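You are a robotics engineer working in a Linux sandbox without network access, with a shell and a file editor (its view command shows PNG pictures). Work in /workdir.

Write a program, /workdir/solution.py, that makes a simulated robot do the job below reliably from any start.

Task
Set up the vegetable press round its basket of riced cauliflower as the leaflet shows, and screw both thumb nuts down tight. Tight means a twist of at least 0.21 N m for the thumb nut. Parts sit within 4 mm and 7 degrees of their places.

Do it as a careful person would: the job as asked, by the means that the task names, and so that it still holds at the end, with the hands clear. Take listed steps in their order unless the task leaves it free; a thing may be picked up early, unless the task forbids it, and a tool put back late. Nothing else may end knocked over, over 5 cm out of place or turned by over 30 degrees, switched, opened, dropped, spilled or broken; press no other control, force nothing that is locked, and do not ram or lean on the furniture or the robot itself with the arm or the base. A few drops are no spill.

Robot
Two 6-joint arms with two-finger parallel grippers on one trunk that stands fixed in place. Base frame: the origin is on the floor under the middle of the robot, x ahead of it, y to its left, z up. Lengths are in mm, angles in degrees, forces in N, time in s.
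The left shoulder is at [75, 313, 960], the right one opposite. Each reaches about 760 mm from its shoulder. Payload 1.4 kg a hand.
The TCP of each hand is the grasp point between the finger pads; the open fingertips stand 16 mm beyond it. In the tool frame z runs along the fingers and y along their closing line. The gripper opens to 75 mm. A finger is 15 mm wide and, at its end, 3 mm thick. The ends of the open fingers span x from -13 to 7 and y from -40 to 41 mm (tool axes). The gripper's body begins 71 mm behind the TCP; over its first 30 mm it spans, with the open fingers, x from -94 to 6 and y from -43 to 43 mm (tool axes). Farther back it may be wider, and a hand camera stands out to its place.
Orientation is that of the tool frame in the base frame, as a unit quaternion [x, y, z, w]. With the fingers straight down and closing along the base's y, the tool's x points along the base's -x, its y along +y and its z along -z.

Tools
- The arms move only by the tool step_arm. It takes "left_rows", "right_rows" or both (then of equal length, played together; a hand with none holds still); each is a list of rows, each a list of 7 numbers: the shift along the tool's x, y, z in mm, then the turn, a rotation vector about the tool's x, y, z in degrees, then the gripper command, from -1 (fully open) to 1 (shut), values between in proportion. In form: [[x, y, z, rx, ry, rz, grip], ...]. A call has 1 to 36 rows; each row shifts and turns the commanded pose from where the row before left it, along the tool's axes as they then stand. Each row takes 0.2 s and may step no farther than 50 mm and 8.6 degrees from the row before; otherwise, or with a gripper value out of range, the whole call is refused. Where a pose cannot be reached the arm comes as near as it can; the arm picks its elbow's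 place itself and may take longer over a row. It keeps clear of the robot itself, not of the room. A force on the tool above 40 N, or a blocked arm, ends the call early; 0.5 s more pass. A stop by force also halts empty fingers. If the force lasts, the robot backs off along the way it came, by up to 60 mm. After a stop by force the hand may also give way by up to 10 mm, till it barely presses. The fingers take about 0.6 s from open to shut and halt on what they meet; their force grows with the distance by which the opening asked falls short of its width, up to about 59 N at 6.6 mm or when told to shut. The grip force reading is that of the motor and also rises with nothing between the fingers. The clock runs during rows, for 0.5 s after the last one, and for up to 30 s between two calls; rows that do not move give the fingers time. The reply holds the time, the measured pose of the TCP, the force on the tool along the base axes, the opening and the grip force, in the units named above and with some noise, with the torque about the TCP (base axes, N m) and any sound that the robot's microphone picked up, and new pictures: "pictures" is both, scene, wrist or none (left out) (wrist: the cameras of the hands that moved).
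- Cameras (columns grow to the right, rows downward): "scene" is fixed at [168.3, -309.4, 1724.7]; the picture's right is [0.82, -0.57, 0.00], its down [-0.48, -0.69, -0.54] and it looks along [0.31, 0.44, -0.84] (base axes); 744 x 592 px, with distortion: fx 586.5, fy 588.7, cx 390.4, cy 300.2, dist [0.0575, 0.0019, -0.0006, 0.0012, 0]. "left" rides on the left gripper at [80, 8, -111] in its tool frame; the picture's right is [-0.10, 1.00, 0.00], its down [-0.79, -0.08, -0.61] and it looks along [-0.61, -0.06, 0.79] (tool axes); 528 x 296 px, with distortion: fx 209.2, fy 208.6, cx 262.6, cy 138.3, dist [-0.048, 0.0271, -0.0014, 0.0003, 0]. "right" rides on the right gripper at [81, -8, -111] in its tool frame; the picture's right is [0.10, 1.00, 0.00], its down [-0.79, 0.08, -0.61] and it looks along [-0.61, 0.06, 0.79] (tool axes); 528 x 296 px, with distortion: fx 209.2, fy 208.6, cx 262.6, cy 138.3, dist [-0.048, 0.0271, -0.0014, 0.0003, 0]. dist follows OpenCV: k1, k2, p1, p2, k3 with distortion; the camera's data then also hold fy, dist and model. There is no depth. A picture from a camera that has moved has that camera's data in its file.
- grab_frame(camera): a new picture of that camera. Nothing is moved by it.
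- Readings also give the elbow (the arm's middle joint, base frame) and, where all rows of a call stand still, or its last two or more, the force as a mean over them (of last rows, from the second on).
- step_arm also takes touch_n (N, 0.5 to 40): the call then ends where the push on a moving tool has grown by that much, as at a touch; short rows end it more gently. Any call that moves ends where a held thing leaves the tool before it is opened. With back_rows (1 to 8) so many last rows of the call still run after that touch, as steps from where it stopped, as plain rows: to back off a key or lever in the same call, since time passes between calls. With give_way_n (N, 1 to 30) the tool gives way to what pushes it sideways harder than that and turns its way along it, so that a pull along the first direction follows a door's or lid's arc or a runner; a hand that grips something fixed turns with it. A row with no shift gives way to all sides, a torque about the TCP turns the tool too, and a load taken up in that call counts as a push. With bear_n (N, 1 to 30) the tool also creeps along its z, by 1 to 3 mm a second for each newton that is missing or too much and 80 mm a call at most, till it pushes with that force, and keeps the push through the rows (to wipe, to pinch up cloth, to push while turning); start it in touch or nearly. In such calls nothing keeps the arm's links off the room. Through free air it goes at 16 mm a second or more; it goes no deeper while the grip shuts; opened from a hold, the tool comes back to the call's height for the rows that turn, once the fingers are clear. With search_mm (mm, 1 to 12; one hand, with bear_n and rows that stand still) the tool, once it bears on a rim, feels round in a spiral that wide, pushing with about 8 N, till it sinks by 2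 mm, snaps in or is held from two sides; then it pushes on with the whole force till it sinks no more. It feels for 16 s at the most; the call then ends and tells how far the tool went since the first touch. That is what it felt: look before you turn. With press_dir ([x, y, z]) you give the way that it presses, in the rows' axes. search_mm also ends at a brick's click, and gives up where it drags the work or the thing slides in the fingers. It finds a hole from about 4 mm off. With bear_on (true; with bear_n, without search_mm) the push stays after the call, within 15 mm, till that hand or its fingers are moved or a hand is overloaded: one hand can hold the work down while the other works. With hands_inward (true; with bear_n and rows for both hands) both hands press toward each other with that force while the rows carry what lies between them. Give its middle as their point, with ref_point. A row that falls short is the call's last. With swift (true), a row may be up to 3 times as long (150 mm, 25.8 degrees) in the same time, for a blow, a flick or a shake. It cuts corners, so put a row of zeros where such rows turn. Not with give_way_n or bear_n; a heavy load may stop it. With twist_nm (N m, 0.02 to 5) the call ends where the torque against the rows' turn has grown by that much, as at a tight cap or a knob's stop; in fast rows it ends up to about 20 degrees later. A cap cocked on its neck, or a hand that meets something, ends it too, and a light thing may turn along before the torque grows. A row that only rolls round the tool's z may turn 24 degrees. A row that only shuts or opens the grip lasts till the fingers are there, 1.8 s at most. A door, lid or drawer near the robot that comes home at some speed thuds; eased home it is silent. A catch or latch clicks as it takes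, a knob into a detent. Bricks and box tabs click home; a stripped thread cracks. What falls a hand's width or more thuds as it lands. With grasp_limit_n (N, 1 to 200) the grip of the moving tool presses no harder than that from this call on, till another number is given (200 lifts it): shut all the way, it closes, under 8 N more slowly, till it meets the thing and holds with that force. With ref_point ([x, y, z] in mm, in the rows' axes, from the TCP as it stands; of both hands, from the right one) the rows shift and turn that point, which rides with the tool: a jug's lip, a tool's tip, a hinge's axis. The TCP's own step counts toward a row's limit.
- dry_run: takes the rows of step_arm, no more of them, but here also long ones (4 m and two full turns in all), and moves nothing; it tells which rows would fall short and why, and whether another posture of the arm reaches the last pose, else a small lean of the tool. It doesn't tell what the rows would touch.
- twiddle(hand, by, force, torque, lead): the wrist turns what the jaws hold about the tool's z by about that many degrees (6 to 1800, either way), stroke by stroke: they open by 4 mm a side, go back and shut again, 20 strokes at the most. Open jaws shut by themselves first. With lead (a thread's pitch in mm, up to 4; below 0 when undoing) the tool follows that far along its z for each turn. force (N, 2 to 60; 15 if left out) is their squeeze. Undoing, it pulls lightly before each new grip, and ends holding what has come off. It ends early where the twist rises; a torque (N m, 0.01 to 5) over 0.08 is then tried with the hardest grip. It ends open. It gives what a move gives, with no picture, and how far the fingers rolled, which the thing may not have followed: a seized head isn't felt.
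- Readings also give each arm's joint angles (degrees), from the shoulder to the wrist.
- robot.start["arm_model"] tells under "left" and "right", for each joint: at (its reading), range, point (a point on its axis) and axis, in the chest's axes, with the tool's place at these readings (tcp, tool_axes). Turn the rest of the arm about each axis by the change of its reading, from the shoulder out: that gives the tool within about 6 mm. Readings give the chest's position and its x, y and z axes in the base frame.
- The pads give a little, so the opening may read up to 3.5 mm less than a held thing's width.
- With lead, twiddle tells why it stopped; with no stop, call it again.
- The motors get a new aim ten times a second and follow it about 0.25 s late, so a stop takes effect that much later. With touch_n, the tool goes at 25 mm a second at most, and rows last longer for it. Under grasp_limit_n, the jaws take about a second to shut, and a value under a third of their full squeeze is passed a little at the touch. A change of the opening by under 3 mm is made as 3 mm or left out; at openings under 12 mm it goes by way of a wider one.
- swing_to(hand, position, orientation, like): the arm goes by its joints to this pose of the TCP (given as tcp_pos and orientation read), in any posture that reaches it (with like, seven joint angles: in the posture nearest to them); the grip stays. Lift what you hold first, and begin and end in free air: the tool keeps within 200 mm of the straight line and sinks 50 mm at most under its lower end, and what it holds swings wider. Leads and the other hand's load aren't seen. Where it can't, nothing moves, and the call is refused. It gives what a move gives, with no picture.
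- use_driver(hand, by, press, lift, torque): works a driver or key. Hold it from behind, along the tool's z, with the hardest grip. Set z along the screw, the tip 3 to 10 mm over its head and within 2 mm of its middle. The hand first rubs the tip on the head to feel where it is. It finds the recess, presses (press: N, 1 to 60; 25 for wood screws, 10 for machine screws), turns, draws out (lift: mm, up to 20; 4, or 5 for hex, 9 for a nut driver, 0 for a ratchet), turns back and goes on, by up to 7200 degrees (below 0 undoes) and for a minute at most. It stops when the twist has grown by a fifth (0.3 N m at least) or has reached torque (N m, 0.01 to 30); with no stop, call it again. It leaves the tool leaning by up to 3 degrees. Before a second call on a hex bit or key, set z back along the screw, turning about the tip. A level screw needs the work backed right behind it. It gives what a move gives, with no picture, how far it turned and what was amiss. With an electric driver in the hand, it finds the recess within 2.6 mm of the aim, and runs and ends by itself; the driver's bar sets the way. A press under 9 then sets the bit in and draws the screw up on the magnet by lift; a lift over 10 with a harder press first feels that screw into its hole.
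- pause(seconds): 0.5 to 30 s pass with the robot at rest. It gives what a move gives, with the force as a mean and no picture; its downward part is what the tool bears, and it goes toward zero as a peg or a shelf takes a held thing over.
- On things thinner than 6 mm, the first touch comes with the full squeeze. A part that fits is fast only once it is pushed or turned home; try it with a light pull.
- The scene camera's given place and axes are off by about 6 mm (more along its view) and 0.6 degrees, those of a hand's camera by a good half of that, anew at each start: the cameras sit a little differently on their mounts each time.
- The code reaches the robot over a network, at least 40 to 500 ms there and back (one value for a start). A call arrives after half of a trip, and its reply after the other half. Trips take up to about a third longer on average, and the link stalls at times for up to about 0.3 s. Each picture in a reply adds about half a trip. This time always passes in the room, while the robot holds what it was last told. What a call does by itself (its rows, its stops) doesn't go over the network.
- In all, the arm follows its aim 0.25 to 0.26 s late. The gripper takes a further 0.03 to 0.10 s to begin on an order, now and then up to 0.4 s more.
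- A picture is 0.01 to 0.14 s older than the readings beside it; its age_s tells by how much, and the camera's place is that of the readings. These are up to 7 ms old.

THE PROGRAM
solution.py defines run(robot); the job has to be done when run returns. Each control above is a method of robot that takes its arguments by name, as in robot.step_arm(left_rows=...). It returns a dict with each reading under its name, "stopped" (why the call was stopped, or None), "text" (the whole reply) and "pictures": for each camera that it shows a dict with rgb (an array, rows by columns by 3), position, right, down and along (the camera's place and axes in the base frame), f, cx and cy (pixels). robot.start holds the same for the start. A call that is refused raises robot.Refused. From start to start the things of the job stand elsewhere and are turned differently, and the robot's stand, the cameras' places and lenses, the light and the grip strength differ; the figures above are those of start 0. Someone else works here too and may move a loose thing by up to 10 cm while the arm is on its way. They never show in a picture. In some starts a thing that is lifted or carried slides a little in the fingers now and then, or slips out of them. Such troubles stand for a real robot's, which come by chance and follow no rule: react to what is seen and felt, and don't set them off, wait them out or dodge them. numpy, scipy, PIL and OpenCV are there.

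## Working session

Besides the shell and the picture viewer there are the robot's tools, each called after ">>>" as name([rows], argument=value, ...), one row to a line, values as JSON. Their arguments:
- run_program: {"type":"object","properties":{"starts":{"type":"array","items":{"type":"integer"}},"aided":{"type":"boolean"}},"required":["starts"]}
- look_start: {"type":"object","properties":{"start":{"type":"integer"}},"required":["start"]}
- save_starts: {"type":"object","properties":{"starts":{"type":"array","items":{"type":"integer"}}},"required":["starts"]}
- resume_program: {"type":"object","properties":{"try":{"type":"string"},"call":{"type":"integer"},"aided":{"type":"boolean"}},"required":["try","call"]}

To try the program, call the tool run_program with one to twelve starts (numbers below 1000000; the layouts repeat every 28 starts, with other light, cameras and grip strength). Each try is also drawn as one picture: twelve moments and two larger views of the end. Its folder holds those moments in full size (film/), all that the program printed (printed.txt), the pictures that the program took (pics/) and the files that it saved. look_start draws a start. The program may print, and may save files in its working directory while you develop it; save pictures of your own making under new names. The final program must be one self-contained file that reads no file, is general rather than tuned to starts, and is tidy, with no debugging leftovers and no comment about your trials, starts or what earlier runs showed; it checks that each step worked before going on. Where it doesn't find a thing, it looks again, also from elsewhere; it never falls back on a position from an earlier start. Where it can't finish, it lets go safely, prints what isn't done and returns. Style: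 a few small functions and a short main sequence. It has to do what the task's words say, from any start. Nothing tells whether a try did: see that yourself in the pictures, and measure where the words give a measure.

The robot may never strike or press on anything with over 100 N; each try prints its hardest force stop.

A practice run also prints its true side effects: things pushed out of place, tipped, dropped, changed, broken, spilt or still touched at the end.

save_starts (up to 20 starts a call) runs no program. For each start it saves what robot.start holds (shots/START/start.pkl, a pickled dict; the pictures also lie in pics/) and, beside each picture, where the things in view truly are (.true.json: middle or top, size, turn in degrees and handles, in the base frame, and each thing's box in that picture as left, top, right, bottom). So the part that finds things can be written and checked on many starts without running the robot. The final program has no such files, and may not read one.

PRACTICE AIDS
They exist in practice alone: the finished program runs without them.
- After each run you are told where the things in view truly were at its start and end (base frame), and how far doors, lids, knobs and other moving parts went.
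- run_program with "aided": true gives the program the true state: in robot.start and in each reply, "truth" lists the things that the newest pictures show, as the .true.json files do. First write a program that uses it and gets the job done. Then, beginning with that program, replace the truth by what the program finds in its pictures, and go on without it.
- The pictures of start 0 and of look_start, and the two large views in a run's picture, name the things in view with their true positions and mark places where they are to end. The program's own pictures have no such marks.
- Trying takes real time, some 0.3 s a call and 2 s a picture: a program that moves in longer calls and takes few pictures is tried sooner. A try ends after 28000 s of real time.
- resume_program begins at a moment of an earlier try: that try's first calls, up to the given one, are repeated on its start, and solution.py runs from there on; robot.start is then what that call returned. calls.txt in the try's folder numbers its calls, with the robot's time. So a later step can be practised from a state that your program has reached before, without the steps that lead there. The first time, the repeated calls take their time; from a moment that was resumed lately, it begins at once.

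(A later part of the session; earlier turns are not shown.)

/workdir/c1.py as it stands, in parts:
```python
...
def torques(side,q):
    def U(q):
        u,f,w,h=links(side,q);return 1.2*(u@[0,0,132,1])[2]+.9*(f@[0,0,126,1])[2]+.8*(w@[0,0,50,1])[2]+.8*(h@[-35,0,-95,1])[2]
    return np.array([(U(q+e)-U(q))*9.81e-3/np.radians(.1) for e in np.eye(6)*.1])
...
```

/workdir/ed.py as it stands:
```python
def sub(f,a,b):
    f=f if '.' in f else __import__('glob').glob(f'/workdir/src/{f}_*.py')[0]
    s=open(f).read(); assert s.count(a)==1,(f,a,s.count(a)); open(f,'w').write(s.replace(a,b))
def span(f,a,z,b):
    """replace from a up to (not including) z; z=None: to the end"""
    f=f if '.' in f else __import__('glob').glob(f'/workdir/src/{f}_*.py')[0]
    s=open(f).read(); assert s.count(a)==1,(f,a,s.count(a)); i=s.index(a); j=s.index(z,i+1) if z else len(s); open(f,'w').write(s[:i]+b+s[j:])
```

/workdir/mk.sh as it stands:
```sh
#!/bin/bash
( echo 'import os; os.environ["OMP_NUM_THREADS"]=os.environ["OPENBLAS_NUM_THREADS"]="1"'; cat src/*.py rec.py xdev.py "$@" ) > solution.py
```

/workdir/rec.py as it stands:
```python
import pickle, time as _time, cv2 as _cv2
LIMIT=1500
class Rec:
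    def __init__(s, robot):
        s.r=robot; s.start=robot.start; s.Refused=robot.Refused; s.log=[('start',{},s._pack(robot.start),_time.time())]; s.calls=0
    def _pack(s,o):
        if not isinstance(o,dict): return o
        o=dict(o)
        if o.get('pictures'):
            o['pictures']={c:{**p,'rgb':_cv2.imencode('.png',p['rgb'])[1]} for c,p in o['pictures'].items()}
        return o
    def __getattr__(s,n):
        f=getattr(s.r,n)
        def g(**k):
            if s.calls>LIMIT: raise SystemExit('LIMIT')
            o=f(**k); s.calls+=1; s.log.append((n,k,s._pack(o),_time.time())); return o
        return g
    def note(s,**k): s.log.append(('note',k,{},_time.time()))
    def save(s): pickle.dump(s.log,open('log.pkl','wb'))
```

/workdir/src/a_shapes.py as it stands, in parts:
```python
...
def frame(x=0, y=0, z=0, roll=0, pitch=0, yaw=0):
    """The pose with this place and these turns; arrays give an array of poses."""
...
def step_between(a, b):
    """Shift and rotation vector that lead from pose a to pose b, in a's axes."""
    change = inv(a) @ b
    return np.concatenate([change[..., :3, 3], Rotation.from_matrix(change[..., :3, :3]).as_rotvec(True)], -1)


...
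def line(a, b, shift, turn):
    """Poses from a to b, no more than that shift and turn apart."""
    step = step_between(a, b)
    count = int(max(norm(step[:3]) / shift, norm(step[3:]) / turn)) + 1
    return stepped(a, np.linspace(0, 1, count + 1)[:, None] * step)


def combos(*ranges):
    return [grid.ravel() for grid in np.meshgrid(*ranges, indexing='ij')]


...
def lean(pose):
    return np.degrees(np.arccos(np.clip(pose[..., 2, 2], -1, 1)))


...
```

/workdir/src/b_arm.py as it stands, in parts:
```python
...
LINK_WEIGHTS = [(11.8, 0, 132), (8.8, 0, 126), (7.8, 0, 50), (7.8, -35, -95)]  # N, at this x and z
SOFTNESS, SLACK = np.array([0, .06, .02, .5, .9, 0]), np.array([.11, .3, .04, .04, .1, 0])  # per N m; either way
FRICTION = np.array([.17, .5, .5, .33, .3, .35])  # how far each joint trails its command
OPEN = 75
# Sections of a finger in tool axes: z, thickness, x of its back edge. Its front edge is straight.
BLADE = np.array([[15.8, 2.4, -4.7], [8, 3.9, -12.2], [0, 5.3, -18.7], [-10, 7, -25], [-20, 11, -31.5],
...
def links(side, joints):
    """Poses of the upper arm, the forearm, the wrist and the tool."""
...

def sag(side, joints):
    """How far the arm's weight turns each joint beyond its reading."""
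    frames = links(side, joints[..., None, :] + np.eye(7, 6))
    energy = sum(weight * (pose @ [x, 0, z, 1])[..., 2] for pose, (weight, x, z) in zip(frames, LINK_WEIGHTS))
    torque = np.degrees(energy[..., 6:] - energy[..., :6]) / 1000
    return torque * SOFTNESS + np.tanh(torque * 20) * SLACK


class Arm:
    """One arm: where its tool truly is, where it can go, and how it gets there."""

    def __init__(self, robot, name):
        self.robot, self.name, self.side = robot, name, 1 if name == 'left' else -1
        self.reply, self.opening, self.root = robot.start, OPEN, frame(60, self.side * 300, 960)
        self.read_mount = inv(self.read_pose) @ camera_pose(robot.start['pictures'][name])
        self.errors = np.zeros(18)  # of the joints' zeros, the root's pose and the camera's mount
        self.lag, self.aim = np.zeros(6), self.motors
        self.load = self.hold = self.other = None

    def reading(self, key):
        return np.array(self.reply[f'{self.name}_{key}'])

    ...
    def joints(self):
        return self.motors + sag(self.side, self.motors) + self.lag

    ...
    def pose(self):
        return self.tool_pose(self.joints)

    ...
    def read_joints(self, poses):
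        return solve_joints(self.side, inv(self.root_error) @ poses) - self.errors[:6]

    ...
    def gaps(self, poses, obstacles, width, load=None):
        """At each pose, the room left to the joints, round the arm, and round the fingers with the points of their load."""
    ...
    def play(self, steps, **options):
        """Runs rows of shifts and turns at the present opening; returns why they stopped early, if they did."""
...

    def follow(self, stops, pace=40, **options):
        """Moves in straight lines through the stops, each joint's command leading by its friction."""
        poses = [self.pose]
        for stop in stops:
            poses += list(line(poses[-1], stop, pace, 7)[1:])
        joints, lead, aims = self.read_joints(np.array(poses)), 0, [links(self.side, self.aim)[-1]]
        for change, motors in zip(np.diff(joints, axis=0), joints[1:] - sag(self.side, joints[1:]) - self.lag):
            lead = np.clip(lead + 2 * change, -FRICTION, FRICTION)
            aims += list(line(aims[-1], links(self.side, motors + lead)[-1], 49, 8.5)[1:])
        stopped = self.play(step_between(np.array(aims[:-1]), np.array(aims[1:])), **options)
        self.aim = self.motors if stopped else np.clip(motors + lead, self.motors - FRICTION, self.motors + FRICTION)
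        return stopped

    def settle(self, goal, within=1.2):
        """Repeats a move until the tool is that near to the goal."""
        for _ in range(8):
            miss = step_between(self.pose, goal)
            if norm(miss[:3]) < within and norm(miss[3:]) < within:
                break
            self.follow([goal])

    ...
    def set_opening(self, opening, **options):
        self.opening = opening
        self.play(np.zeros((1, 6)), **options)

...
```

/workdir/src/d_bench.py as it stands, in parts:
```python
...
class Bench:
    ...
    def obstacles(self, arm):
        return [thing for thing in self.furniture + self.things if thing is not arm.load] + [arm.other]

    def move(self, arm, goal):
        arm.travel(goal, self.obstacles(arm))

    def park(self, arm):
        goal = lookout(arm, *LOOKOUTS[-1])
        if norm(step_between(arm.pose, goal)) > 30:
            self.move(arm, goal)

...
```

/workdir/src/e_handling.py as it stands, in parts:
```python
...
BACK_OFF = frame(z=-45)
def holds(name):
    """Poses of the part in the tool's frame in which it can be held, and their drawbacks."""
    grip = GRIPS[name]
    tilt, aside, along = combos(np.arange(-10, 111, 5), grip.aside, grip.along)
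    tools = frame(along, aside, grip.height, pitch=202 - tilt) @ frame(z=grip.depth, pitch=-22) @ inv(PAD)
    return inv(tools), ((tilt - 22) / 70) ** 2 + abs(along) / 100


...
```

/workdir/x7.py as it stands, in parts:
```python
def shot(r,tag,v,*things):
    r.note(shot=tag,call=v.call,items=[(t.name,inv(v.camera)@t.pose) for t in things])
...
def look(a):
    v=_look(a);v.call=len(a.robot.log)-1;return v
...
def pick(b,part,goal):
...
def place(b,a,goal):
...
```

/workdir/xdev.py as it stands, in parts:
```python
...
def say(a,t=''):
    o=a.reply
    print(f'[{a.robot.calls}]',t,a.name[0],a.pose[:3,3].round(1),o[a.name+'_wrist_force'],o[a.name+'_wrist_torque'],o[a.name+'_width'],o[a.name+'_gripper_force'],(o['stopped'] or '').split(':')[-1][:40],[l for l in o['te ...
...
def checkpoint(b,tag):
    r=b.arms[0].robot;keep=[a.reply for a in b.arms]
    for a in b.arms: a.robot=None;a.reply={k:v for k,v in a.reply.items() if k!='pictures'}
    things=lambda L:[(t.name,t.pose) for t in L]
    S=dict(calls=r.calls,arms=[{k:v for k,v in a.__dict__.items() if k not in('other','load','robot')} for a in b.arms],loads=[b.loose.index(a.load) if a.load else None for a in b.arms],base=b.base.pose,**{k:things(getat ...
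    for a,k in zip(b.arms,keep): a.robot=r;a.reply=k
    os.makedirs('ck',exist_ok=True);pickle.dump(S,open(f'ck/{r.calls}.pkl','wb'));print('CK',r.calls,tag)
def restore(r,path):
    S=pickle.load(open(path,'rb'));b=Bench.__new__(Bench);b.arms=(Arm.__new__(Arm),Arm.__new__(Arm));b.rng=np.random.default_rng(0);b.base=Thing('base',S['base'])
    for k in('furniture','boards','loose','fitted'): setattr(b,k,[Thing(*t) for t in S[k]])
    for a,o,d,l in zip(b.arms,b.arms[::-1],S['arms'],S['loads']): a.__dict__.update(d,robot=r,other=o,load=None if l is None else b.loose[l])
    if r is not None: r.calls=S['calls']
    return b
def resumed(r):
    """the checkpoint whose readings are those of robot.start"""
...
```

```bash
cd /workdir
python3 - <<'E'
from ed import *
sub('b',"OPEN = 75\n","STIFFNESS = np.array([1.4, 1.4, 1.4, .22, .2, .2])  # N m for each degree that a joint is kept from its command\nOPEN = 75\n")
span('b',"def sag(side","class Arm",'''def torques(side, joints, weights):
    """The torque that weights on the links put on each joint."""
    frames = links(side, joints[..., None, :] + np.eye(7, 6))
    energy = sum(weight * (pose @ [x, 0, z, 1])[..., 2] for pose, (weight, x, z) in zip(frames[-len(weights):], weights))
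    return np.degrees(energy[..., 6:] - energy[..., :6]) / 1000


def sag(side, joints, push):
    """How far each joint stands beyond its reading while the tool pushes down with that force."""
    torque = torques(side, joints, LINK_WEIGHTS) - torques(side, joints, [(push, 0, 12)])
    return torque * SOFTNESS + np.tanh(torque * 20) * SLACK


''')
sub('b',"self.lag, self.aim = np.zeros(6), self.motors","self.lag, self.aim, self.push = np.zeros(6), self.motors, 0")
sub('b',"sag(self.side, self.motors) + self.lag","sag(self.side, self.motors, self.push) + self.lag")
span('b',"    def follow(","    def settle",'''    def follow(self, stops, pace=40, push=None, **options):
        """Moves in straight lines through the stops, in free air or else pushing down with the given force."""
        poses, self.push = [self.pose], push or 0
        for stop in stops:
            poses += list(line(poses[-1], stop, pace, 7)[1:])
        joints, lead, aims = self.read_joints(np.array(poses)), 0, [links(self.side, self.aim)[-1]]
        commands = joints - sag(self.side, joints, self.push) - self.lag + torques(self.side, joints, [(self.push, 0, 12)]) / STIFFNESS
        for change, command in zip(np.diff(joints, axis=0), commands[1:]):
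            lead = np.clip(lead + 2 * change, -FRICTION, FRICTION)
            aims += list(line(aims[-1], links(self.side, command + lead)[-1], 49, 8.5)[1:])
        stopped = self.play(step_between(np.array(aims[:-1]), np.array(aims[1:])), **options)
        self.aim = self.motors if stopped else command + lead
        if push is None:
            self.aim = self.aim.clip(self.motors - FRICTION, self.motors + FRICTION)
        return stopped

''')
E
cat > x9.py <<'E'
def about(p,ang): return frame(*p)@frame(yaw=ang)@frame(*-p)
def tr(a,name='thumb nut'):
    t=a.reply.get('truth') or []
    t=t['things'] if isinstance(t,dict) else t
    return [(x['centre'],x['yaw'],x['tilt']) for x in t if x['name']==name and (x['centre'][2]>850)]
def main(r):
    b=resumed(r);a=b.arms[0];nut=a.load;rod=(b.base.pose@[95,0,237,1])[:3]
    foot=lambda:((a.pose@a.hold)[:3,3]-rod).round(1)
    T=a.pose;T0=frame(*(rod-(T@a.hold)[:3,3]))@T;a.look();print(rod,tr(a,'press base'),tr(a,'spring collar'),tr(a,'spring'));print(str(a.reply.get('truth'))[:600])
    for dx,dy in ((0,0),(1.5,0),(0,1.5),(-1.5,0),(0,-1.5),(3,0),(-3,0)):
        A=frame(dx,dy)@T0;a.settle(frame(z=4)@A,.8)
        a.follow([frame(z=-2)@A],pace=2,push=0);f0=foot();a.follow([frame(z=-1)@A],push=3);shot(r,'n',a.look(),nut);print(dx,dy,f0,foot(),a.reading('wrist_force'),tr(a));shot(r,'n',a.other.look(),nut)
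        a.follow([frame(z=4)@A],push=0);print('   up',foot())
        if foot()[2]<1.5: break
    checkpoint(b,'x')
E
./mk.sh x7.py x9.py
```

```text
(no output)
```

>>> resume_program(try="015_start1", call=464, aided=true)

```text
start 1: the program crashed; ended at 693 s after 0 calls; force stops 0; side effects: press nut0 is still touched; picture: runs/018_start1/film.png
truly, at the start (base frame, mm): press base middle [387.0, 136.0, 857.0], turned -163.0 degrees; drip pan middle [418.0, 478.0, 760.0], turned -83.0 degrees; drain grid middle [197.0, 507.0, 760.0], turned 146.0 degrees; press basket middle [521.0, -193.0, 785.0], turned -73.0 degrees; press plate middle [351.0, -166.0, 765.0], turned -84.0 degrees; pusher block middle [247.0, 306.0, 778.0], turned -83.0 degrees; cross bar middle [383.0, -334.0, 755.0], turned -88.0 degrees; spring middle [459.0, 305.0, 766.0], turned 94.0 degrees; spring collar middle [394.0, 299.0, 752.0], turned 45.0 degrees; spring middle [642.0, -45.0, 758.0], turned 20.0 degrees; spring collar middle [435.0, -22.0, 750.0], turned 90.0 degrees; thumb nut middle [327.0, 311.0, 758.0], turned -83.0 degrees; thumb nut middle [269.0, -48.0, 758.0], turned 10.0 degrees; parts board middle [345.0, 414.0, 751.0], turned -83.0 degrees; parts board middle [416.0, -165.0, 751.0], turned -84.0 degrees; press leaflet middle [620.0, 486.0, 873.0], turned -82.0 degrees
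truly, at the end (base frame, mm): press base middle [387.0, 136.0, 857.0], turned -163.0 degrees; drip pan middle [387.0, 137.0, 782.0], turned -102.0 degrees; drain grid middle [386.0, 138.0, 786.0], turned 45.0 degrees; press basket middle [387.0, 138.0, 817.0], turned -46.0 degrees; press plate middle [386.0, 137.0, 847.0], turned -83.0 degrees; pusher block middle [386.0, 138.0, 870.0], turned 136.0 degrees; cross bar middle [387.0, 136.0, 910.0], turned 17.0 degrees; spring middle [477.0, 163.0, 945.0], turned 141.0 degrees; spring collar middle [477.0, 162.0, 968.0], turned -25.0 degrees; spring middle [295.0, 109.0, 930.0], turned 53.0 degrees; spring collar middle [297.0, 108.0, 953.0], turned 109.0 degrees; thumb nut middle [479.0, 160.0, 989.0], turned -33.0 degrees; thumb nut middle [269.0, -48.0, 758.0], turned 10.0 degrees; parts board middle [345.0, 414.0, 751.0], turned -83.0 degrees; parts board middle [416.0, -165.0, 751.0], turned -84.0 degrees; press leaflet middle [620.0, 486.0, 873.0], turned -82.0 degrees
resumed 015_start1/ck/464.pkl 0.5
Traceback (most recent call last):
  File "solution.py", line 887, in run
    try: main(r)
         ~~~~^^^
  File "solution.py", line 982, in main
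    T=a.pose;T0=frame(*(rod-(T@a.hold)[:3,3]))@T;a.look();print(rod,tr(a,'press base'),tr(a,'spring collar'),tr(a,'spring'));print(str(a.reply.get('truth'))[:600])
      ^^^^^^
  File "solution.py", line 247, in pose
    return self.tool_pose(self.joints)
                          ^^^^^^^^^^^
  File "solution.py", line 243, in joints
    return self.motors + sag(self.side, self.motors, self.push) + self.lag
                                                     ^^^^^^^^^
AttributeError: 'Arm' object has no attribute 'push'
```

```bash
cd /workdir && sed -i 's/a.__dict__.update(d,robot=r/a.push=0;a.__dict__.update(d,robot=r/' xdev.py && ./mk.sh x7.py x9.py
```

```text
(no output)
```

>>> resume_program(try="015_start1", call=464, aided=true)

```text
start 1: the program ran to its end; ended at 756 s after 75 calls; force stops 0; side effects: press nut0 is still touched; picture: runs/019_start1/film.png
truly, at the start (base frame, mm): press base middle [387.0, 136.0, 857.0], turned -163.0 degrees; drip pan middle [418.0, 478.0, 760.0], turned -83.0 degrees; drain grid middle [197.0, 507.0, 760.0], turned 146.0 degrees; press basket middle [521.0, -193.0, 785.0], turned -73.0 degrees; press plate middle [351.0, -166.0, 765.0], turned -84.0 degrees; pusher block middle [247.0, 306.0, 778.0], turned -83.0 degrees; cross bar middle [383.0, -334.0, 755.0], turned -88.0 degrees; spring middle [459.0, 305.0, 766.0], turned 94.0 degrees; spring collar middle [394.0, 299.0, 752.0], turned 45.0 degrees; spring middle [642.0, -45.0, 758.0], turned 20.0 degrees; spring collar middle [435.0, -22.0, 750.0], turned 90.0 degrees; thumb nut middle [327.0, 311.0, 758.0], turned -83.0 degrees; thumb nut middle [269.0, -48.0, 758.0], turned 10.0 degrees; parts board middle [345.0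, 414.0, 751.0], turned -83.0 degrees; parts board middle [416.0, -165.0, 751.0], turned -84.0 degrees; press leaflet middle [620.0, 486.0, 873.0], turned -82.0 degrees
truly, at the end (base frame, mm): press base middle [387.0, 136.0, 857.0], turned -163.0 degrees; drip pan middle [387.0, 137.0, 782.0], turned -102.0 degrees; drain grid middle [386.0, 138.0, 786.0], turned 45.0 degrees; press basket middle [387.0, 138.0, 817.0], turned -46.0 degrees; press plate middle [386.0, 137.0, 847.0], turned -83.0 degrees; pusher block middle [386.0, 138.0, 870.0], turned 136.0 degrees; cross bar middle [387.0, 136.0, 909.0], turned 17.0 degrees; spring middle [478.0, 163.0, 936.0], turned 141.0 degrees; spring collar middle [478.0, 163.0, 958.0], turned -24.0 degrees; spring middle [297.0, 109.0, 936.0], turned 53.0 degrees; spring collar middle [296.0, 109.0, 958.0], turned 109.0 degrees; thumb nut middle [477.0, 162.0, 990.0], turned -31.0 degrees; thumb nut middle [269.0, -48.0, 758.0], turned 10.0 degrees; parts board middle [345.0, 414.0, 751.0], turned -83.0 degrees; parts board middle [416.0, -165.0, 751.0], turned -84.0 degrees; press leaflet middle [620.0, 486.0, 873.0], turned -82.0 degrees
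resumed 015_start1/ck/464.pkl 0.5
[469.32 167.17 977.  ] [([387.0, 136.0, 857.0], -163.0, 0)] [([477.0, 162.0, 968.0], -25.0, 1), ([297.0, 108.0, 953.0], 109.0, 3)] [([477.0, 163.0, 945.0], 141.0, 1), ([295.0, 109.0, 930.0], 53.0, 3)]
[{'name': 'press base', 'centre': [387.0, 136.0, 857.0], 'size': [250.0, 160.0, 235.0], 'yaw': -163.0, 'tilt': 0, 'foot_top_z': [740.0, 975.0]}, {'name': 'drip pan', 'centre': [387.0, 137.0, 782.0], 'size': [136.0, 136.0, 24.0], 'yaw': -102.0, 'tilt': 0, 'foot_top_z': [770.0, 794.0]}, {'name': 'drain grid', 'centre': [386.0, 138.0, 786.0], 'size': [125.0, 125.0, 24.0], 'yaw': 45.0, 'tilt': 0, 'foot_top_z': [774.0, 798.0]}, {'name': 'press basket', 'centre': [387.0, 138.0, 817.0], 'size': [90.0, 90.0, 74.0], 'yaw': -46.0, 'tilt': 0, 'foot_top_z': [780.0, 854.0]}, {'name': 'press plate', 'centre
0 0 [ 0.9 -0.2  1.5] [ 1.5 -0.7  1.4] [ 0.2 -0.4  5.6] [([481.0, 161.0, 986.0], -33.0, 3)]
   up [-0.8  0.2  4.5]
1.5 0 [ 3.4 -0.8  1.1] [ 3.6 -0.6  1.5] [ 2.1 -0.8  7.1] [([484.0, 161.0, 986.0], -33.0, 3)]
   up [0.3 0.8 2.6]
0 1.5 [1.2 1.6 1.1] [1.4 1.2 1.4] [1.2 0.3 4. ] [([481.0, 164.0, 986.0], -32.0, 3)]
   up [-1.2  2.7  3. ]
-1.5 0 [-2.   0.5 -0.1] [-2.9  0.2 -0.7] [ 0.3  0.4 -0.3] [([477.0, 163.0, 983.0], -32.0, 2)]
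   up [-1.9  0.2  4.3]
0 -1.5 [ 1.1 -1.6  1.4] [ 1.3 -2.1  1.2] [-0.6 -0.1  4.9] [([481.0, 160.0, 986.0], -32.0, 3)]
   up [-0.1 -1.6  3. ]
3 0 [ 4.6 -0.4  0.8] [ 5.2 -0.3  1.1] [ 1.2 -0.1  5.3] [([485.0, 162.0, 986.0], -32.0, 2)]
   up [3.1 0.5 3.5]
-3 0 [-2.4  0.5 -0.8] [-2.7 -0.1 -0.8] [-0.5  0.  -0.3] [([477.0, 162.0, 983.0], -31.0, 2)]
   up [-4.1 -0.2  4.9]
CK 539 x
```

```bash
cd /workdir && python3 - <<'E'
from ed import *
span('x9.py','def main',None,'''def main(r):
    b=resumed(r);a=b.arms[0];nut=a.load;rod=(b.base.pose@[95,0,237,1])[:3]+[-2.3,.8,1]
    foot=lambda:((a.pose@a.hold)[:3,3]-rod).round(1)
    def rep(t): shot(r,'n',a.look(),nut);say(a,f'{t} {foot()} {tr(a)}')
    T=a.pose;T0=frame(*(rod-(T@a.hold)[:3,3]))@T;b.park(a.other)
    arc=lambda p,q,z:list(frame(z=z)@about(rod,np.linspace(p,q,int(abs(p-q)/6.5)+2)[1:])@T0)
    a.settle(frame(z=3)@T0,.8);a.follow([frame(z=-8)@T0],pace=2,push=0);rep('in')
    z=foot()[2];a.follow([frame(z=z)@T0],push=3);rep('push');z=foot()[2]
    if z>-2: return
    a.follow(arc(0,65,z),push=3);rep('ccw');z=foot()[2]
    for k in range(8):
        a.follow(arc(65,0,z),push=3);rep('cw');a.follow(arc(0,-60,z),push=3);rep('cw');z=foot()[2];Q=arc(0,-60,z)[-1]
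        if k<2:
            a.follow([frame(z=1)@Q],push=-1);rep('pull')
        a.follow([Q],push=0);a.set_opening(42);rep('open');a.follow(arc(-60,65,z));a.settle(arc(0,65,z)[-1]);a.set_opening(0);rep('shut')
        if a.width<27: return
    checkpoint(b,'x')
''')
E
./mk.sh x7.py x9.py
```

```text
(no output)
```

>>> resume_program(try="015_start1", call=464, aided=true)

```text
start 1: the program ran to its end; ended at 848 s after 106 calls; force stops 0; side effects: press nut0 is still touched; picture: runs/020_start1/film.png
truly, at the start (base frame, mm): press base middle [387.0, 136.0, 857.0], turned -163.0 degrees; drip pan middle [418.0, 478.0, 760.0], turned -83.0 degrees; drain grid middle [197.0, 507.0, 760.0], turned 146.0 degrees; press basket middle [521.0, -193.0, 785.0], turned -73.0 degrees; press plate middle [351.0, -166.0, 765.0], turned -84.0 degrees; pusher block middle [247.0, 306.0, 778.0], turned -83.0 degrees; cross bar middle [383.0, -334.0, 755.0], turned -88.0 degrees; spring middle [459.0, 305.0, 766.0], turned 94.0 degrees; spring collar middle [394.0, 299.0, 752.0], turned 45.0 degrees; spring middle [642.0, -45.0, 758.0], turned 20.0 degrees; spring collar middle [435.0, -22.0, 750.0], turned 90.0 degrees; thumb nut middle [327.0, 311.0, 758.0], turned -83.0 degrees; thumb nut middle [269.0, -48.0, 758.0], turned 10.0 degrees; parts board middle [345.0, 414.0, 751.0], turned -83.0 degrees; parts board middle [416.0, -165.0, 751.0], turned -84.0 degrees; press leaflet middle [620.0, 486.0, 873.0], turned -82.0 degrees
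truly, at the end (base frame, mm): press base middle [387.0, 136.0, 857.0], turned -163.0 degrees; drip pan middle [387.0, 137.0, 782.0], turned -102.0 degrees; drain grid middle [386.0, 138.0, 786.0], turned 45.0 degrees; press basket middle [387.0, 138.0, 817.0], turned -46.0 degrees; press plate middle [386.0, 137.0, 847.0], turned -83.0 degrees; pusher block middle [386.0, 138.0, 870.0], turned 136.0 degrees; cross bar middle [387.0, 136.0, 909.0], turned 17.0 degrees; spring middle [478.0, 163.0, 936.0], turned 141.0 degrees; spring collar middle [478.0, 163.0, 958.0], turned -24.0 degrees; thumb nut middle [478.0, 163.0, 976.0], turned 62.0 degrees; thumb nut middle [269.0, -48.0, 758.0], turned 10.0 degrees; parts board middle [416.0, -165.0, 751.0], turned -84.0 degrees; parts board middle [345.0, 414.0, 751.0], turned -83.0 degrees; press leaflet middle [620.0, 486.0, 873.0], turned -82.0 degrees
0)] l [468.7 169.6 994.5] [-0.1, 1.0, 1.2] [-0.1, 0.39, 0.06] 32.4 58.3  
[523] open [ 2.4 -0.3 -6.5] [([478.0, 163.0, 978.0], -153.0, 0)] l [469.  171.1 994.7] [1.2, 0.0, 0.0] [-0.02, -0.01, 0.0] 42.3 0.1  
[528] shut [ 1.3 -1.4 -6.3] [([478.0, 163.0, 978.0], -153.0, 0)] l [465.7 164.6 994.9] [0.3, -0.1, 0.8] [-0.17, -0.08, -0.03] 32.1 57.4  
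[530] cw [ 0.9 -1.1 -6.6] [([478.0, 163.0, 978.0], 144.0, 0)] l [464.8 168.3 994.6] [1.3, 0.4, 3.1] [-0.24, 0.08, 0.01] 32.1 57.3  
[532] cw [ 1.9  0.4 -7.1] [([478.0, 163.0, 978.0], 84.0, 0)] l [468.6 171.6 994.1] [-1.4, 0.4, 1.3] [-0.06, -0.05, 0.01] 31.8 56.8  
[535] open [ 1.8  0.2 -7.3] [([478.0, 163.0, 978.0], 84.0, 0)] l [468.5 171.4 994. ] [0.5, 0.8, 0.5] [-0.02, -0.01, 0.05] 42.0 0.1  
[540] shut [ 1.7 -1.3 -6.8] [([478.0, 163.0, 978.0], 85.0, 0)] l [466.1 164.6 994.4] [0.8, 0.5, 0.5] [-0.01, 0.02, -0.06] 30.3 57.9  
[542] cw [ 2.  -1.8 -6.7] [([478.0, 163.0, 978.0], 21.0, 0)] l [465.9 167.7 994.5] [0.4, 0.1, 1.5] [-0.03, -0.02, 0.04] 30.3 58.0  
[544] cw [ 2.2 -1.7 -7.3] [([478.0, 163.0, 977.0], -39.0, 0)] l [468.9 169.8 993.9] [-0.4, 1.3, 1.5] [-0.16, 0.24, -0.03] 30.3 58.1  
[547] open [ 1.9 -1.1 -7. ] [([478.0, 163.0, 977.0], -40.0, 0)] l [468.6 170.2 994.2] [-0.3, 0.4, 0.3] [0.0, 0.03, 0.04] 42.3 0.1  
[550] shut [ 2.  -1.4 -7. ] [([478.0, 163.0, 977.0], -41.0, 0)] l [466.3 164.6 994.3] [-1.7, 1.2, 0.4] [-0.01, -0.06, 0.01] 31.2 58.3  
[552] cw [ 2.4 -1.9 -7. ] [([478.0, 163.0, 977.0], -110.0, 0)] l [466.1 167.5 994.2] [1.0, 0.5, 5.4] [-0.16, 0.22, 0.01] 30.6 57.7  
[554] cw [ 2.1 -1.3 -7.6] [([478.0, 163.0, 977.0], -171.0, 0)] l [468.8 170.  993.6] [-2.0, 0.5, 1.8] [-0.17, -0.19, 0.06] 30.6 58.1  
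[557] open [ -0.9  -0.6 -10.9] [([478.0, 163.0, 977.0], -171.0, 0)] l [465.9 170.7 990.3] [2.3, -0.2, 0.7] [-0.02, 0.07, 0.03] 42.6 0.2  
[560] shut [ 2.2 -0.9 -7.5] [([478.0, 163.0, 977.0], -171.0, 0)] l [466.5 165.1 993.7] [-1.2, 0.7, -0.7] [-0.04, -0.05, -0.02] 31.8 57.8  
[562] cw [ 2.7 -1.8 -7.2] [([478.0, 163.0, 977.0], 124.0, 0)] l [466.5 167.7 993.9] [0.9, 0.8, 4.2] [-0.24, 0.21, 0.01] 31.8 58.4  
[564] cw [ 2.4 -1.7 -8. ] [([478.0, 163.0, 976.0], 63.0, 0)] l [468.9 169.5 993.2] [-0.1, -0.4, 1.8] [0.04, 0.39, 0.04] 31.5 57.7  
[567] open [ 0.3 -0.7 -8.4] [([478.0, 163.0, 976.0], 62.0, 0)] l [467.  170.5 992.8] [-1.1, -0.2, -1.0] [-0.01, -0.03, -0.02] 41.4 0.1  
[570] shut [ 1.7 -1.4 -8.3] [([478.0, 163.0, 976.0], 62.0, 0)] l [466.  164.7 993. ] [0.7, 0.1, 0.5] [0.0, -0.01, -0.04] 32.4 58.3  
CK 570 x
```

```bash
cd /workdir && head -24 runs/020_start1/printed.txt
```

```text
resumed 015_start1/ck/464.pkl 0.5
[475] in [-1.3  0.1 -5.1] [([478.0, 163.0, 980.0], -22.0, 0)] l [462.8 169.6 996.1] [2.8, -0.8, 0.2] [-0.14, 0.22, 0.02] 30.3 50.6  
[477] push [-0.7  0.1 -5.1] [([478.0, 163.0, 980.0], -22.0, 0)] l [463.3 169.6 996.1] [-1.2, 0.6, 0.2] [0.0, 0.01, 0.01] 30.3 50.8  
[479] ccw [-0.6 -1.8 -4.8] [([478.0, 163.0, 980.0], -18.0, 0)] l [464.1 164.1 996.5] [-0.8, 2.6, -0.9] [-0.03, 0.16, -0.89] 31.5 58.1  
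[481] cw [-0.6  0.7 -4.5] [([478.0, 163.0, 980.0], -76.0, 0)] l [463.4 170.  996.7] [2.1, -0.9, 1.5] [0.0, -0.01, 0.02] 31.2 56.4  
[483] cw [ 1.5  3.4 -5. ] [([478.0, 163.0, 980.0], -130.0, 0)] l [468.2 174.4 996.3] [-0.1, 1.2, -0.3] [-0.18, 0.26, 0.0] 30.6 50.8  
[485] pull [ 1.4  3.8 -5.3] [([478.0, 163.0, 980.0], -130.0, 0)] l [468.1 174.8 996. ] [0.4, 1.0, -3.4] [0.05, -0.02, 0.02] 30.3 51.2  
[488] open [ 1.1  3.3 -5.2] [([478.0, 163.0, 980.0], -130.0, 0)] l [467.8 174.3 996. ] [-0.1, 0.1, -0.2] [0.03, -0.03, -0.02] 42.3 0.2  
[492] shut [ 1.1 -2.2 -5.3] [([478.0, 163.0, 980.0], -130.0, 0)] l [465.4 163.9 996. ] [-0.6, 0.0, 0.4] [0.0, -0.06, 0.04] 31.2 57.4  
[494] cw [ 1.7 -0.6 -5.4] [([478.0, 163.0, 979.0], 163.0, 0)] l [465.6 168.8 995.8] [1.8, 0.0, 1.6] [-0.2, 0.18, 0.09] 30.9 57.5  
[496] cw [ 2.3  0.2 -5.9] [([478.0, 163.0, 979.0], 100.0, 0)] l [469.  171.4 995.3] [-1.6, 0.4, 0.3] [-0.16, 0.03, 0.09] 30.6 58.3  
[498] pull [ 2.   0.7 -5.8] [([478.0, 163.0, 979.0], 99.0, 0)] l [468.7 172.  995.4] [-1.8, -0.6, -2.7] [0.01, 0.02, 0.04] 30.6 58.0  
[501] open [ 0.7  1.1 -6. ] [([478.0, 163.0, 979.0], 99.0, 0)] l [467.5 172.2 995.2] [-0.3, -0.8, -0.2] [0.07, 0.03, 0.01] 41.7 0.1  
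[505] shut [ 0.8 -2.2 -5.9] [([478.0, 163.0, 979.0], 98.0, 0)] l [465.2 164.  995.4] [-1.4, 1.3, -0.1] [-0.05, -0.03, -0.04] 31.8 58.3  
[507] cw [ 1.  -1.3 -5.5] [([478.0, 163.0, 979.0], 33.0, 0)] l [464.9 168.2 995.7] [1.3, 1.0, 3.9] [-0.31, 0.2, 0.05] 31.8 57.9  
[509] cw [ 2.2  0.3 -6.4] [([478.0, 163.0, 979.0], -28.0, 0)] l [468.9 171.5 994.8] [1.4, -0.9, 1.3] [0.1, 0.64, 0.07] 31.5 57.4  
[512] open [ 0.9  1.  -6.6] [([478.0, 163.0, 979.0], -28.0, 0)] l [467.6 172.1 994.6] [0.7, -0.2, 0.3] [0.0, -0.01, 0.02] 41.4 0.1  
[516] shut [ 1.7 -1.7 -6.3] [([478.0, 163.0, 979.0], -28.0, 0)] l [466.  164.3 994.9] [-1.9, 0.2, 0.4] [-0.16, -0.04, -0.03] 32.4 57.7  
[518] cw [ 1.9 -0.8 -5.9] [([478.0, 163.0, 978.0], -93.0, 0)] l [465.7 168.7 995.3] [0.9, 0.9, 2.8] [-0.24, 0.14, 0.0] 32.4 57.3  
[520] cw [ 2.  -1.8 -6.7] [([478.0, 163.0, 978.0], -152.0, 0)] l [468.7 169.6 994.5] [-0.1, 1.0, 1.2] [-0.1, 0.39, 0.06] 32.4 58.3  
[523] open [ 2.4 -0.3 -6.5] [([478.0, 163.0, 978.0], -153.0, 0)] l [469.  171.1 994.7] [1.2, 0.0, 0.0] [-0.02, -0.01, 0.0] 42.3 0.1  
[528] shut [ 1.3 -1.4 -6.3] [([478.0, 163.0, 978.0], -153.0, 0)] l [465.7 164.6 994.9] [0.3, -0.1, 0.8] [-0.17, -0.08, -0.03] 32.1 57.4  
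[530] cw [ 0.9 -1.1 -6.6] [([478.0, 163.0, 978.0], 144.0, 0)] l [464.8 168.3 994.6] [1.3, 0.4, 3.1] [-0.24, 0.08, 0.01] 32.1 57.3  
[532] cw [ 1.9  0.4 -7.1] [([478.0, 163.0, 978.0], 84.0, 0)] l [468.6 171.6 994.1] [-1.4, 0.4, 1.3] [-0.06, -0.05, 0.01] 31.8 56.8  
```

```bash
cd /workdir
cat > x9.py <<'E'
def about(p,ang): return frame(*p)@frame(yaw=ang)@frame(*-p)
def tr(a,name='thumb nut'):
    t=a.reply.get('truth') or []
    return [(x['centre'][2],x['yaw'],x['tilt']) for x in t if x['name']==name and (x['centre'][2]>800)]
def swing(b,a,nut):
    H,c=holds(nut.name);ang=np.arange(0,-720,-5);T=frame(*nut.pose[:3,3],yaw=ang)@inv(H)[:,None];obs=[t for t in b.obstacles(a)[:-1] if t is not nut]
    ok=(a.gaps(np.array([T,frame(z=-20)@T]),obs,44)>[30,12,3]).all((0,-1));best=(0,)
    for i in range(len(H)):
        n=0
        for j in range(len(ang)):
            n=n+1 if ok[i,j] else 0
            best=max(best,(n-10*c[i],n,i,j))
    _,n,i,j=best;return T[i,j-n+1:j+1]
def main(r):
    b=resumed(r);a=b.arms[0];nut=a.load
    if len(b.fitted)<12:
        nut.pose=b.base.pose@frame(95,0,228);a.set_opening(44);a.load=None;a.follow([a.pose@BACK_OFF]);b.loose.remove(nut);b.fitted.append(nut)
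        nut=b.loose[0];goal=b.base.pose@frame(-95,0,233);a=pick(b,nut,goal)[0];place(b,a,goal);b.park(a.other)
        rod=goal[:3,3]+[0,0,4];foot=lambda:((a.pose@a.hold)[:3,3]-rod).round(1);T0=frame(*(rod-(a.pose@a.hold)[:3,3]))@a.pose
        S=np.stack(combos(*[np.arange(-7,7.1,.5)]*2),1);odds=np.exp(-(S**2).sum(1)/8);K=np.exp(-(cdist(S,S)/1.5)**2)
        for k in range(20):
            s=S[(K@odds).argmax()];a.settle(frame(*s,4)@T0,1);f=foot();a.follow([frame(*s,-8)@T0],pace=2,push=0);a.look();print(s,f,foot(),[x['centre'] for x in a.reply['truth'] if x['name']=='thumb nut'][-1]);f=foot()
            a.follow([frame(*s,4)@T0],push=0)
            if foot()[2]<f[2]+1.5 and f[2]<-1: break
            odds*=1-.9*np.exp(-(norm(S-f[:2],axis=1)/1.5)**4)
        else: return
        say(a,f'caught {foot()}');nut.pose=frame(*(a.pose@a.hold)[:3,3]);a.follow([a.pose],push=0);a.set_opening(44);a.load=None;a.follow([a.pose@BACK_OFF]);b.loose.remove(nut);b.fitted.append(nut);checkpoint(b,'both')
    done=[0,0]
    for rnd in range(8):
        for i,nut in enumerate(b.fitted[-2:]):
            if done[i]: continue
            _,_,a,W=max((len(W),a.side,a,W) for a in b.arms for W in [swing(b,a,nut)]);b.park(a.other);b.move(a,W[0]@BACK_OFF);a.set_opening(44);out=[]
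            for k in range(7):
                a.settle(W[0],1.5);a.set_opening(0);assert a.width>27
                a.follow(W,push=0);tq=a.reading('wrist_torque')[2];out.append(float(tq));dz=frame(z=-len(W)*5/360*1.25);W=dz@W;nut.pose=dz@nut.pose
                if k==6 or tq>.5: a.look();print(i,a.name[0],len(W)*5,round(180-lean(W[0])),out,round(a.pose[2,3]-W[0,2,3],1),tr(a),tr(a,'cross bar'),tr(a,'spring'),tr(a,'spring collar'))
                a.set_opening(44);a.follow(W[::-1])
                if tq>.5: done[i]=1;break
            a.follow([a.pose@BACK_OFF])
        checkpoint(b,'round')
        if all(done): break
E
./mk.sh x7.py x9.py
```

```text
(no output)
```

>>> resume_program(try="020_start1", call=570, aided=true)

```text
start 1: the program ran to its end; ended at 999 s after 142 calls; force stops 0; side effects: press nut1 is still touched; picture: runs/021_start1/film.png
truly, at the start (base frame, mm): press base middle [387.0, 136.0, 857.0], turned -163.0 degrees; drip pan middle [418.0, 478.0, 760.0], turned -83.0 degrees; drain grid middle [197.0, 507.0, 760.0], turned 146.0 degrees; press basket middle [521.0, -193.0, 785.0], turned -73.0 degrees; press plate middle [351.0, -166.0, 765.0], turned -84.0 degrees; pusher block middle [247.0, 306.0, 778.0], turned -83.0 degrees; cross bar middle [383.0, -334.0, 755.0], turned -88.0 degrees; spring middle [459.0, 305.0, 766.0], turned 94.0 degrees; spring collar middle [394.0, 299.0, 752.0], turned 45.0 degrees; spring middle [642.0, -45.0, 758.0], turned 20.0 degrees; spring collar middle [435.0, -22.0, 750.0], turned 90.0 degrees; thumb nut middle [327.0, 311.0, 758.0], turned -83.0 degrees; thumb nut middle [269.0, -48.0, 758.0], turned 10.0 degrees; parts board middle [345.0, 414.0, 751.0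], turned -83.0 degrees; parts board middle [416.0, -165.0, 751.0], turned -84.0 degrees; press leaflet middle [620.0, 486.0, 873.0], turned -82.0 degrees
truly, at the end (base frame, mm): press base middle [387.0, 136.0, 857.0], turned -163.0 degrees; drip pan middle [387.0, 137.0, 782.0], turned -102.0 degrees; drain grid middle [386.0, 138.0, 786.0], turned 45.0 degrees; press basket middle [387.0, 138.0, 817.0], turned -46.0 degrees; press plate middle [386.0, 137.0, 847.0], turned -83.0 degrees; pusher block middle [386.0, 138.0, 870.0], turned 136.0 degrees; cross bar middle [387.0, 136.0, 909.0], turned 17.0 degrees; spring middle [478.0, 163.0, 936.0], turned 141.0 degrees; spring collar middle [478.0, 163.0, 958.0], turned -24.0 degrees; spring middle [297.0, 109.0, 936.0], turned 53.0 degrees; spring collar middle [296.0, 109.0, 958.0], turned 109.0 degrees; thumb nut middle [478.0, 163.0, 976.0], turned 62.0 degrees; thumb nut middle [297.0, 109.0, 986.0], turned -21.0 degrees; parts board middle [345.0, 414.0, 751.0], turned -83.0 degrees; parts board middle [416.0, -165.0, 751.0], turned -84.0 degrees
resumed 020_start1/ck/570.pkl 0.4
== thumb nut right 30 0.2
  seen 0.44 [ 1.02 -1.11  1.04]
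  hover 0.43 [ 1.33 -1.9   1.08]
[583]   at0 [ 0.9   0.58 -0.49] r [261.1 -51.9 774. ] [-2.2, -0.6, 0.4] [-0.04, 0.02, 0.01] 51.0 0.1  
[584]   shut r [262.2 -49.8 774.6] [0.4, -0.6, 0.6] [0.03, 0.01, 0.02] 31.5 58.1  
   lift 0.46 [-0.18 -0.55  1.51 -2.38  0.64 -0.  ] 31.5
   over 0.45 [-0.03 -0.93  0.44  0.22  0.2  -0.  ] 31.5
   near 0.43 [-0.06 -0.7   0.29 -0.1   0.26 -0.  ] 31.5
CK 597 over thumb nut
[0. 0.] [-0.5  0.1  3.6] [0.4 1.2 0.3] [297.0, 114.0, 986.0]
[-0.5 -1. ] [-0.1 -0.7  3.4] [ 2.   1.6 -0.2] [298.0, 114.0, 985.0]
[-0.5 -1. ] [-1.1 -0.5  3.5] [ 1.2  1.8 -0.1] [297.0, 114.0, 985.0]
[-0.5 -1. ] [-0.3 -0.8  4. ] [-0.6 -1.2 -1.2] [296.0, 111.0, 984.0]
[ 1.5 -1. ] [ 1.8 -1.5  4. ] [ 3.2  2.3 -0.1] [301.0, 113.0, 985.0]
[ 1.5 -1. ] [ 1.5 -1.3  3.6] [ 0.3 -1.3 -1.2] [297.0, 110.0, 985.0]
[-2.   0.5] [-2.   0.4  4.9] [-0.5  3.5 -0.7] [297.0, 115.0, 985.0]
[-2.   0.5] [-2.1  0.5  5. ] [-0.4  3.3 -0.7] [297.0, 115.0, 985.0]
[-2.   0.5] [-2.3 -0.2  3.3] [-0.4  2.9 -0.8] [297.0, 114.0, 985.0]
[-2.   0.5] [-1.9  1.3  9.2] [-0.8  2.3 -0.3] [296.0, 114.0, 985.0]
[-2.  0.] [-2.3 -0.4  3.4] [-2.1 -0.7 -1.4] [295.0, 111.0, 984.0]
[ 2. -1.] [ 2.1 -1.2  5. ] [ 4.3  2.5 -0.4] [302.0, 114.0, 985.0]
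[ 2. -1.] [ 1.8 -1.7  3.2] [ 3.8  1.5 -0.3] [301.0, 113.0, 985.0]
[ 2. -1.] [ 2.5 -0.5  4. ] [ 4.   1.4 -0.4] [301.0, 113.0, 985.0]
[ 2. -1.] [ 2.1 -1.6  3.6] [ 4.   1.2 -0.5] [301.0, 113.0, 985.0]
[ 2. -1.] [ 2.1 -1.1  3.5] [ 4.4  2.1 -0.5] [302.0, 113.0, 985.0]
[ 2. -1.] [ 2.2 -1.2  4.1] [ 4.9  3.7 -0.5] [302.0, 115.0, 985.0]
[ 2. -1.] [ 2.6 -1.6  3.9] [ 3.1  2.4 -0.5] [301.0, 113.0, 985.0]
[ 2. -1.] [ 2.5 -0.8  4.1] [ 3.9  2.  -0.8] [301.0, 114.0, 985.0]
[ 2. -1.] [ 1.8 -1.9  3.7] [-0.4 -1.7 -2.1] [297.0, 110.0, 984.0]
```

```bash
cd /workdir && cat g4.py g5.py g6.py
```

```text
from dev import *
def survey_of(run):
    g=Log(run);arms=list(g.arms.values())
    N=[k for n,k,o,t in g.L if n=='note' and 'errors' in k]
    if N: E=N[0]['errors'];T=[Thing(*x) for x in N[0]['things'][:3]]
    else: b=restore(None,f'runs/{run}/ck/60.pkl');E=[a.errors for a in b.arms];T=b.things[:3]
    for a,e in zip(arms,E): a.errors=e
    return g,arms,[g.view(p) for p in g.P[:28]],T
if __name__=='__main__':
  for run in ('008_start0','008_start9','008_start16','008_start17','011_start8')[int(sys.argv[1])::2]:
    g,arms,V,T=survey_of(run);V=[v for a in arms for v in V if v.arm is a];st=[t.pose for t in T];S=[];idx=[]
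    for k,t in enumerate(T):
        for j,v in enumerate(V):
            E=v.edges(t,T)
            if not len(E): continue
            z=E[:,2];flat=abs(E[:,5])<.1
            grp=np.where(~flat,0,np.select([z<1,z<25,z<31],[1,np.where(np.hypot(E[:,0],E[:,1])<75,3,2),4],5)) if k==0 else np.where(flat&(z<1),6,0)
            for c in set(grp): S.append((v,E[grp==c]));idx.append((k,j,c))
    S+=[(v,finger_outline(v.width)[::3]) for v in V];idx=np.array(idx)
    def pf(x):
        cams=[]
        for a,e in zip(arms,x[:36].reshape(2,18)):
            a.errors=e.copy();cams+=list(inv(a.tool_pose(np.array([v.joints for v in V if v.arm is a]))@a.mount))
        P=np.array([slid(s,y) for s,y in zip(st,x[36:45].reshape(3,3))]);m={a:inv(a.mount) for a in arms}
        return np.concatenate([np.array(cams)[idx[:,1]]@P[idx[:,0]]@frame(z=np.r_[0,x[45:]][idx[:,2]]),[m[v.arm] for v in V]])
    x=fit(S,pf,np.r_[arms[0].errors,arms[1].errors,np.zeros(15)],np.r_[ERROR_SPREAD,ERROR_SPREAD,[50,50,20]*3,[50]*6]/5,(3,3,2,2,2,1.5,1.5,1,1))
    print(run,'boxlow,boxtop,ringlow,ringtop,rodtop,boardlow',x[45:]+[.5,24,24,30,235,0],x[[8,26]])
from g4 import *
def basis(shape,E):
    """displacement of edge points per shape parameter"""
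    B={};P=E[:,:3];flat=abs(E[:,5])<.1
    for k,s in enumerate(shape):
        inz=(P[:,2]>s.low-.01)&(P[:,2]<s.high+.01);key=min(k,2)
        def add(n,m,d): B[f'{key}{n}']=B.get(f'{key}{n}',0)+m[:,None]*d
        if isinstance(s,Box):
            mx,my=inz&(abs(abs(P[:,0])-s.half_x)<.01),inz&(abs(abs(P[:,1])-s.half_y)<.01);on=mx|my
            add('half_x',mx,np.sign(P)*[1,0,0]);add('half_y',my,np.sign(P)*[0,1,0])
        else:
            d=(P-[s.x,0,0])*[1,1,0];r=norm(d,axis=1);d/=r[:,None]+1e-9;mo,mi=inz&(abs(r-s.radius)<.01),inz&(abs(r-s.bore)<.01);on=mo|mi
            add('radius',mo,d)
            if s.bore: add('bore',mi,d)
            if s.x: add('x',on,np.array([np.sign(s.x),0,0]))
        for n in('low','high'): add(n,on&flat&(abs(P[:,2]-getattr(s,n))<.01),np.array([0,0,1]))
    return B
def shapefit(S,pf,x,spread,reaches=(2,1.5,1.5,1,1,1),fixed=()):
    """S: (view,edges,name or None)"""
    Bs=[{(n,k):b for k,b in basis(SHAPES[n],E).items() if (n,k) not in fixed} if n else {} for v,E,n in S];keys=sorted({k for B in Bs for k in B});y=np.zeros(len(keys));x=np.array(x,float)
    prior=np.diag(np.r_[spread,[5]*len(y)]**-2.)
    for reach in reaches:
        poses=pf(x);sl=np.stack([step_between(poses,pf(x+n))*100 for n in np.eye(len(x))/100],-1);rows=[]
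        for (v,E,n),B,pose,s in zip(S,Bs,poses,sl):
            if not len(E): continue
            E=E.copy();E[:,:3]+=sum((B[k]*y[j] for j,k in enumerate(keys) if k in B),0);px,nr=v.trace(pose,E)
            J=(100*(v.project(carry(stepped(pose,np.eye(6)/100),E[:,:3]))-px)*nr).sum(-1).T@s
            K=np.stack([(100*(v.project(carry(pose,E[:,:3]+B[k]/100))-px)*nr).sum(-1) if k in B else np.zeros(len(E)) for k in keys],1)
            rows.append(np.column_stack([J,K,*v.nearest_edges(px,nr,reach)]))
        rows=np.vstack(rows);A,m,t=rows[:,:-2],rows[:,-2],rows[:,-1];c=np.zeros(A.shape[1])
        for _ in range(5): W=A.T*t/(1+((m-A@c)/(.3*reach))**2);c=np.linalg.solve(W@A+prior,W@m-prior@np.r_[x,y])
        x+=c[:len(x)];y+=c[len(x):]
    pf(x);return x,{k:getattr(SHAPES[k[0]][int(k[1][0])],k[1][1:])+d for k,d in zip(keys,y)}
if __name__=='__main__':
  for run in ('008_start0','008_start9','008_start16','008_start17','011_start8')[int(sys.argv[1])::2]:
    g,arms,V,T=survey_of(run);V=[v for a in arms for v in V if v.arm is a]
    for a in arms: a.errors[8]+=3
    calibrate(arms,V,T,T,(5,4,3,3,2));st=[t.pose for t in T]
    S=[(v,v.edges(t,T),t.name) for t in T for v in V]+[(v,finger_outline(v.width)[::3],None) for v in V]
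    def pf(x):
        cams=[]
        for a,e in zip(arms,x[:36].reshape(2,18)):
            a.errors=e.copy();cams+=list(inv(a.tool_pose(np.array([v.joints for v in V if v.arm is a]))@a.mount))
        m={a:inv(a.mount) for a in arms}
        return np.concatenate([np.array(cams)@slid(s,y) for s,y in zip(st,x[36:45].reshape(3,3))]+[[m[v.arm] for v in V]])
    x,y=shapefit(S,pf,np.r_[arms[0].errors,arms[1].errors,np.zeros(9)],np.r_[ERROR_SPREAD,ERROR_SPREAD,[50,50,20]*3]/5,fixed=[('board','0high')])
    if run=='008_start0': print(*[k[1] for k in y])
    print(np.array(list(y.values())),(slid(st[0],x[36:39])-layout(g.n)[0].pose)[:2,3],arms[0].errors[6:12],arms[1].errors[6:12])
    if run=='011_start8':
        a=arms[0]
        for n,k,o,t in load('013_start8'):
            if 'left_rows' in k and 'pictures' in k: a.reply=o;print('touch',(a.pose@[6.6,0,15.8,1])[2])
from g5 import *
import collections
D=collections.defaultdict(list)
for run in sys.argv[2:]:
    g=Log(run);b=restore(None,sorted(glob.glob(f'runs/{run}/ck/*.pkl'))[0]);P={p['i']:p for p in g.P}
    for a,c in zip(g.arms.values(),b.arms): a.errors=c.errors
    N=[k for n,k,o,t in g.L if n=='note' and k.get('shot')=='pre']
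    for j in range(0,len(N),3):
        n=N[j]['items'][0][0]
        if n.split()[-1] in sys.argv[1]: V=[g.view(P[k['call']]) for k in N[j:j+3]];D[n].append((V,Thing(n,V[2].camera@N[j+2]['items'][0][1])))
for n,sets in D.items():
    ims=[]
    for V,t in sets:
        m=refine(V,t,[],np.array([2,2,3,.5,.5,1 if n=='cross bar' else .01]),[3,2,2,1,1]);r=Thing(n,t.pose);C=np.array([v.camera for v in V])
        x,y=shapefit([(v,v.edges(t,[],.6),n) for v in V],lambda x:inv(stepped(C,x[6:].reshape(-1,6)))@r.nudged(x[:6]),np.zeros(24),np.r_[3,3,3,.3,.3,1 if n=='cross bar' else .01,np.tile(VIEW_SPREAD/2,3)],fixed=[(n,f'{k}high') for k,s in enumerate(t.shape) if s.high==t.height])
        if V is sets[0][0]: print(n,*[k[1] for k in y])
        print(round(m,2),np.array(list(y.values())).round(1),r.nudged(x[:6])[2,3].round(1))
```

```bash
cd /workdir && python3 - <<'E'
from ed import *
span('x9.py',"        for k in range(20):","        else: return","""        drift=np.zeros(2);top=0
        for k in range(20):
            s=S[(K@odds).argmax()];at=lambda z:frame(*(s-drift),z)@T0;a.settle(at(top+3),1);fs=[foot()];z=top+.5
            while len(fs)<7:
                a.follow([at(z-2)],pace=2,push=0 if len(fs)==1 else 3.5);fs.append(foot())
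                if len(fs)>2 and fs[-1][2]>z-.6: break
                z=fs[-1][2]
            a.look();f=foot();print(s,*fs,a.reading('wrist_force'),[x['centre'] for x in a.reply['truth'] if x['name']=='thumb nut'][-1])
            a.follow([at(top+3)],push=0)
            if foot()[2]<f[2]+1.5 and f[2]<-1: break
            odds*=1-.9*np.exp(-(norm(S-f[:2],axis=1)/1.5)**4);drift+=(f[:2]-s)/2
""")
E
./mk.sh x7.py x9.py
```

```text
(no output)
```

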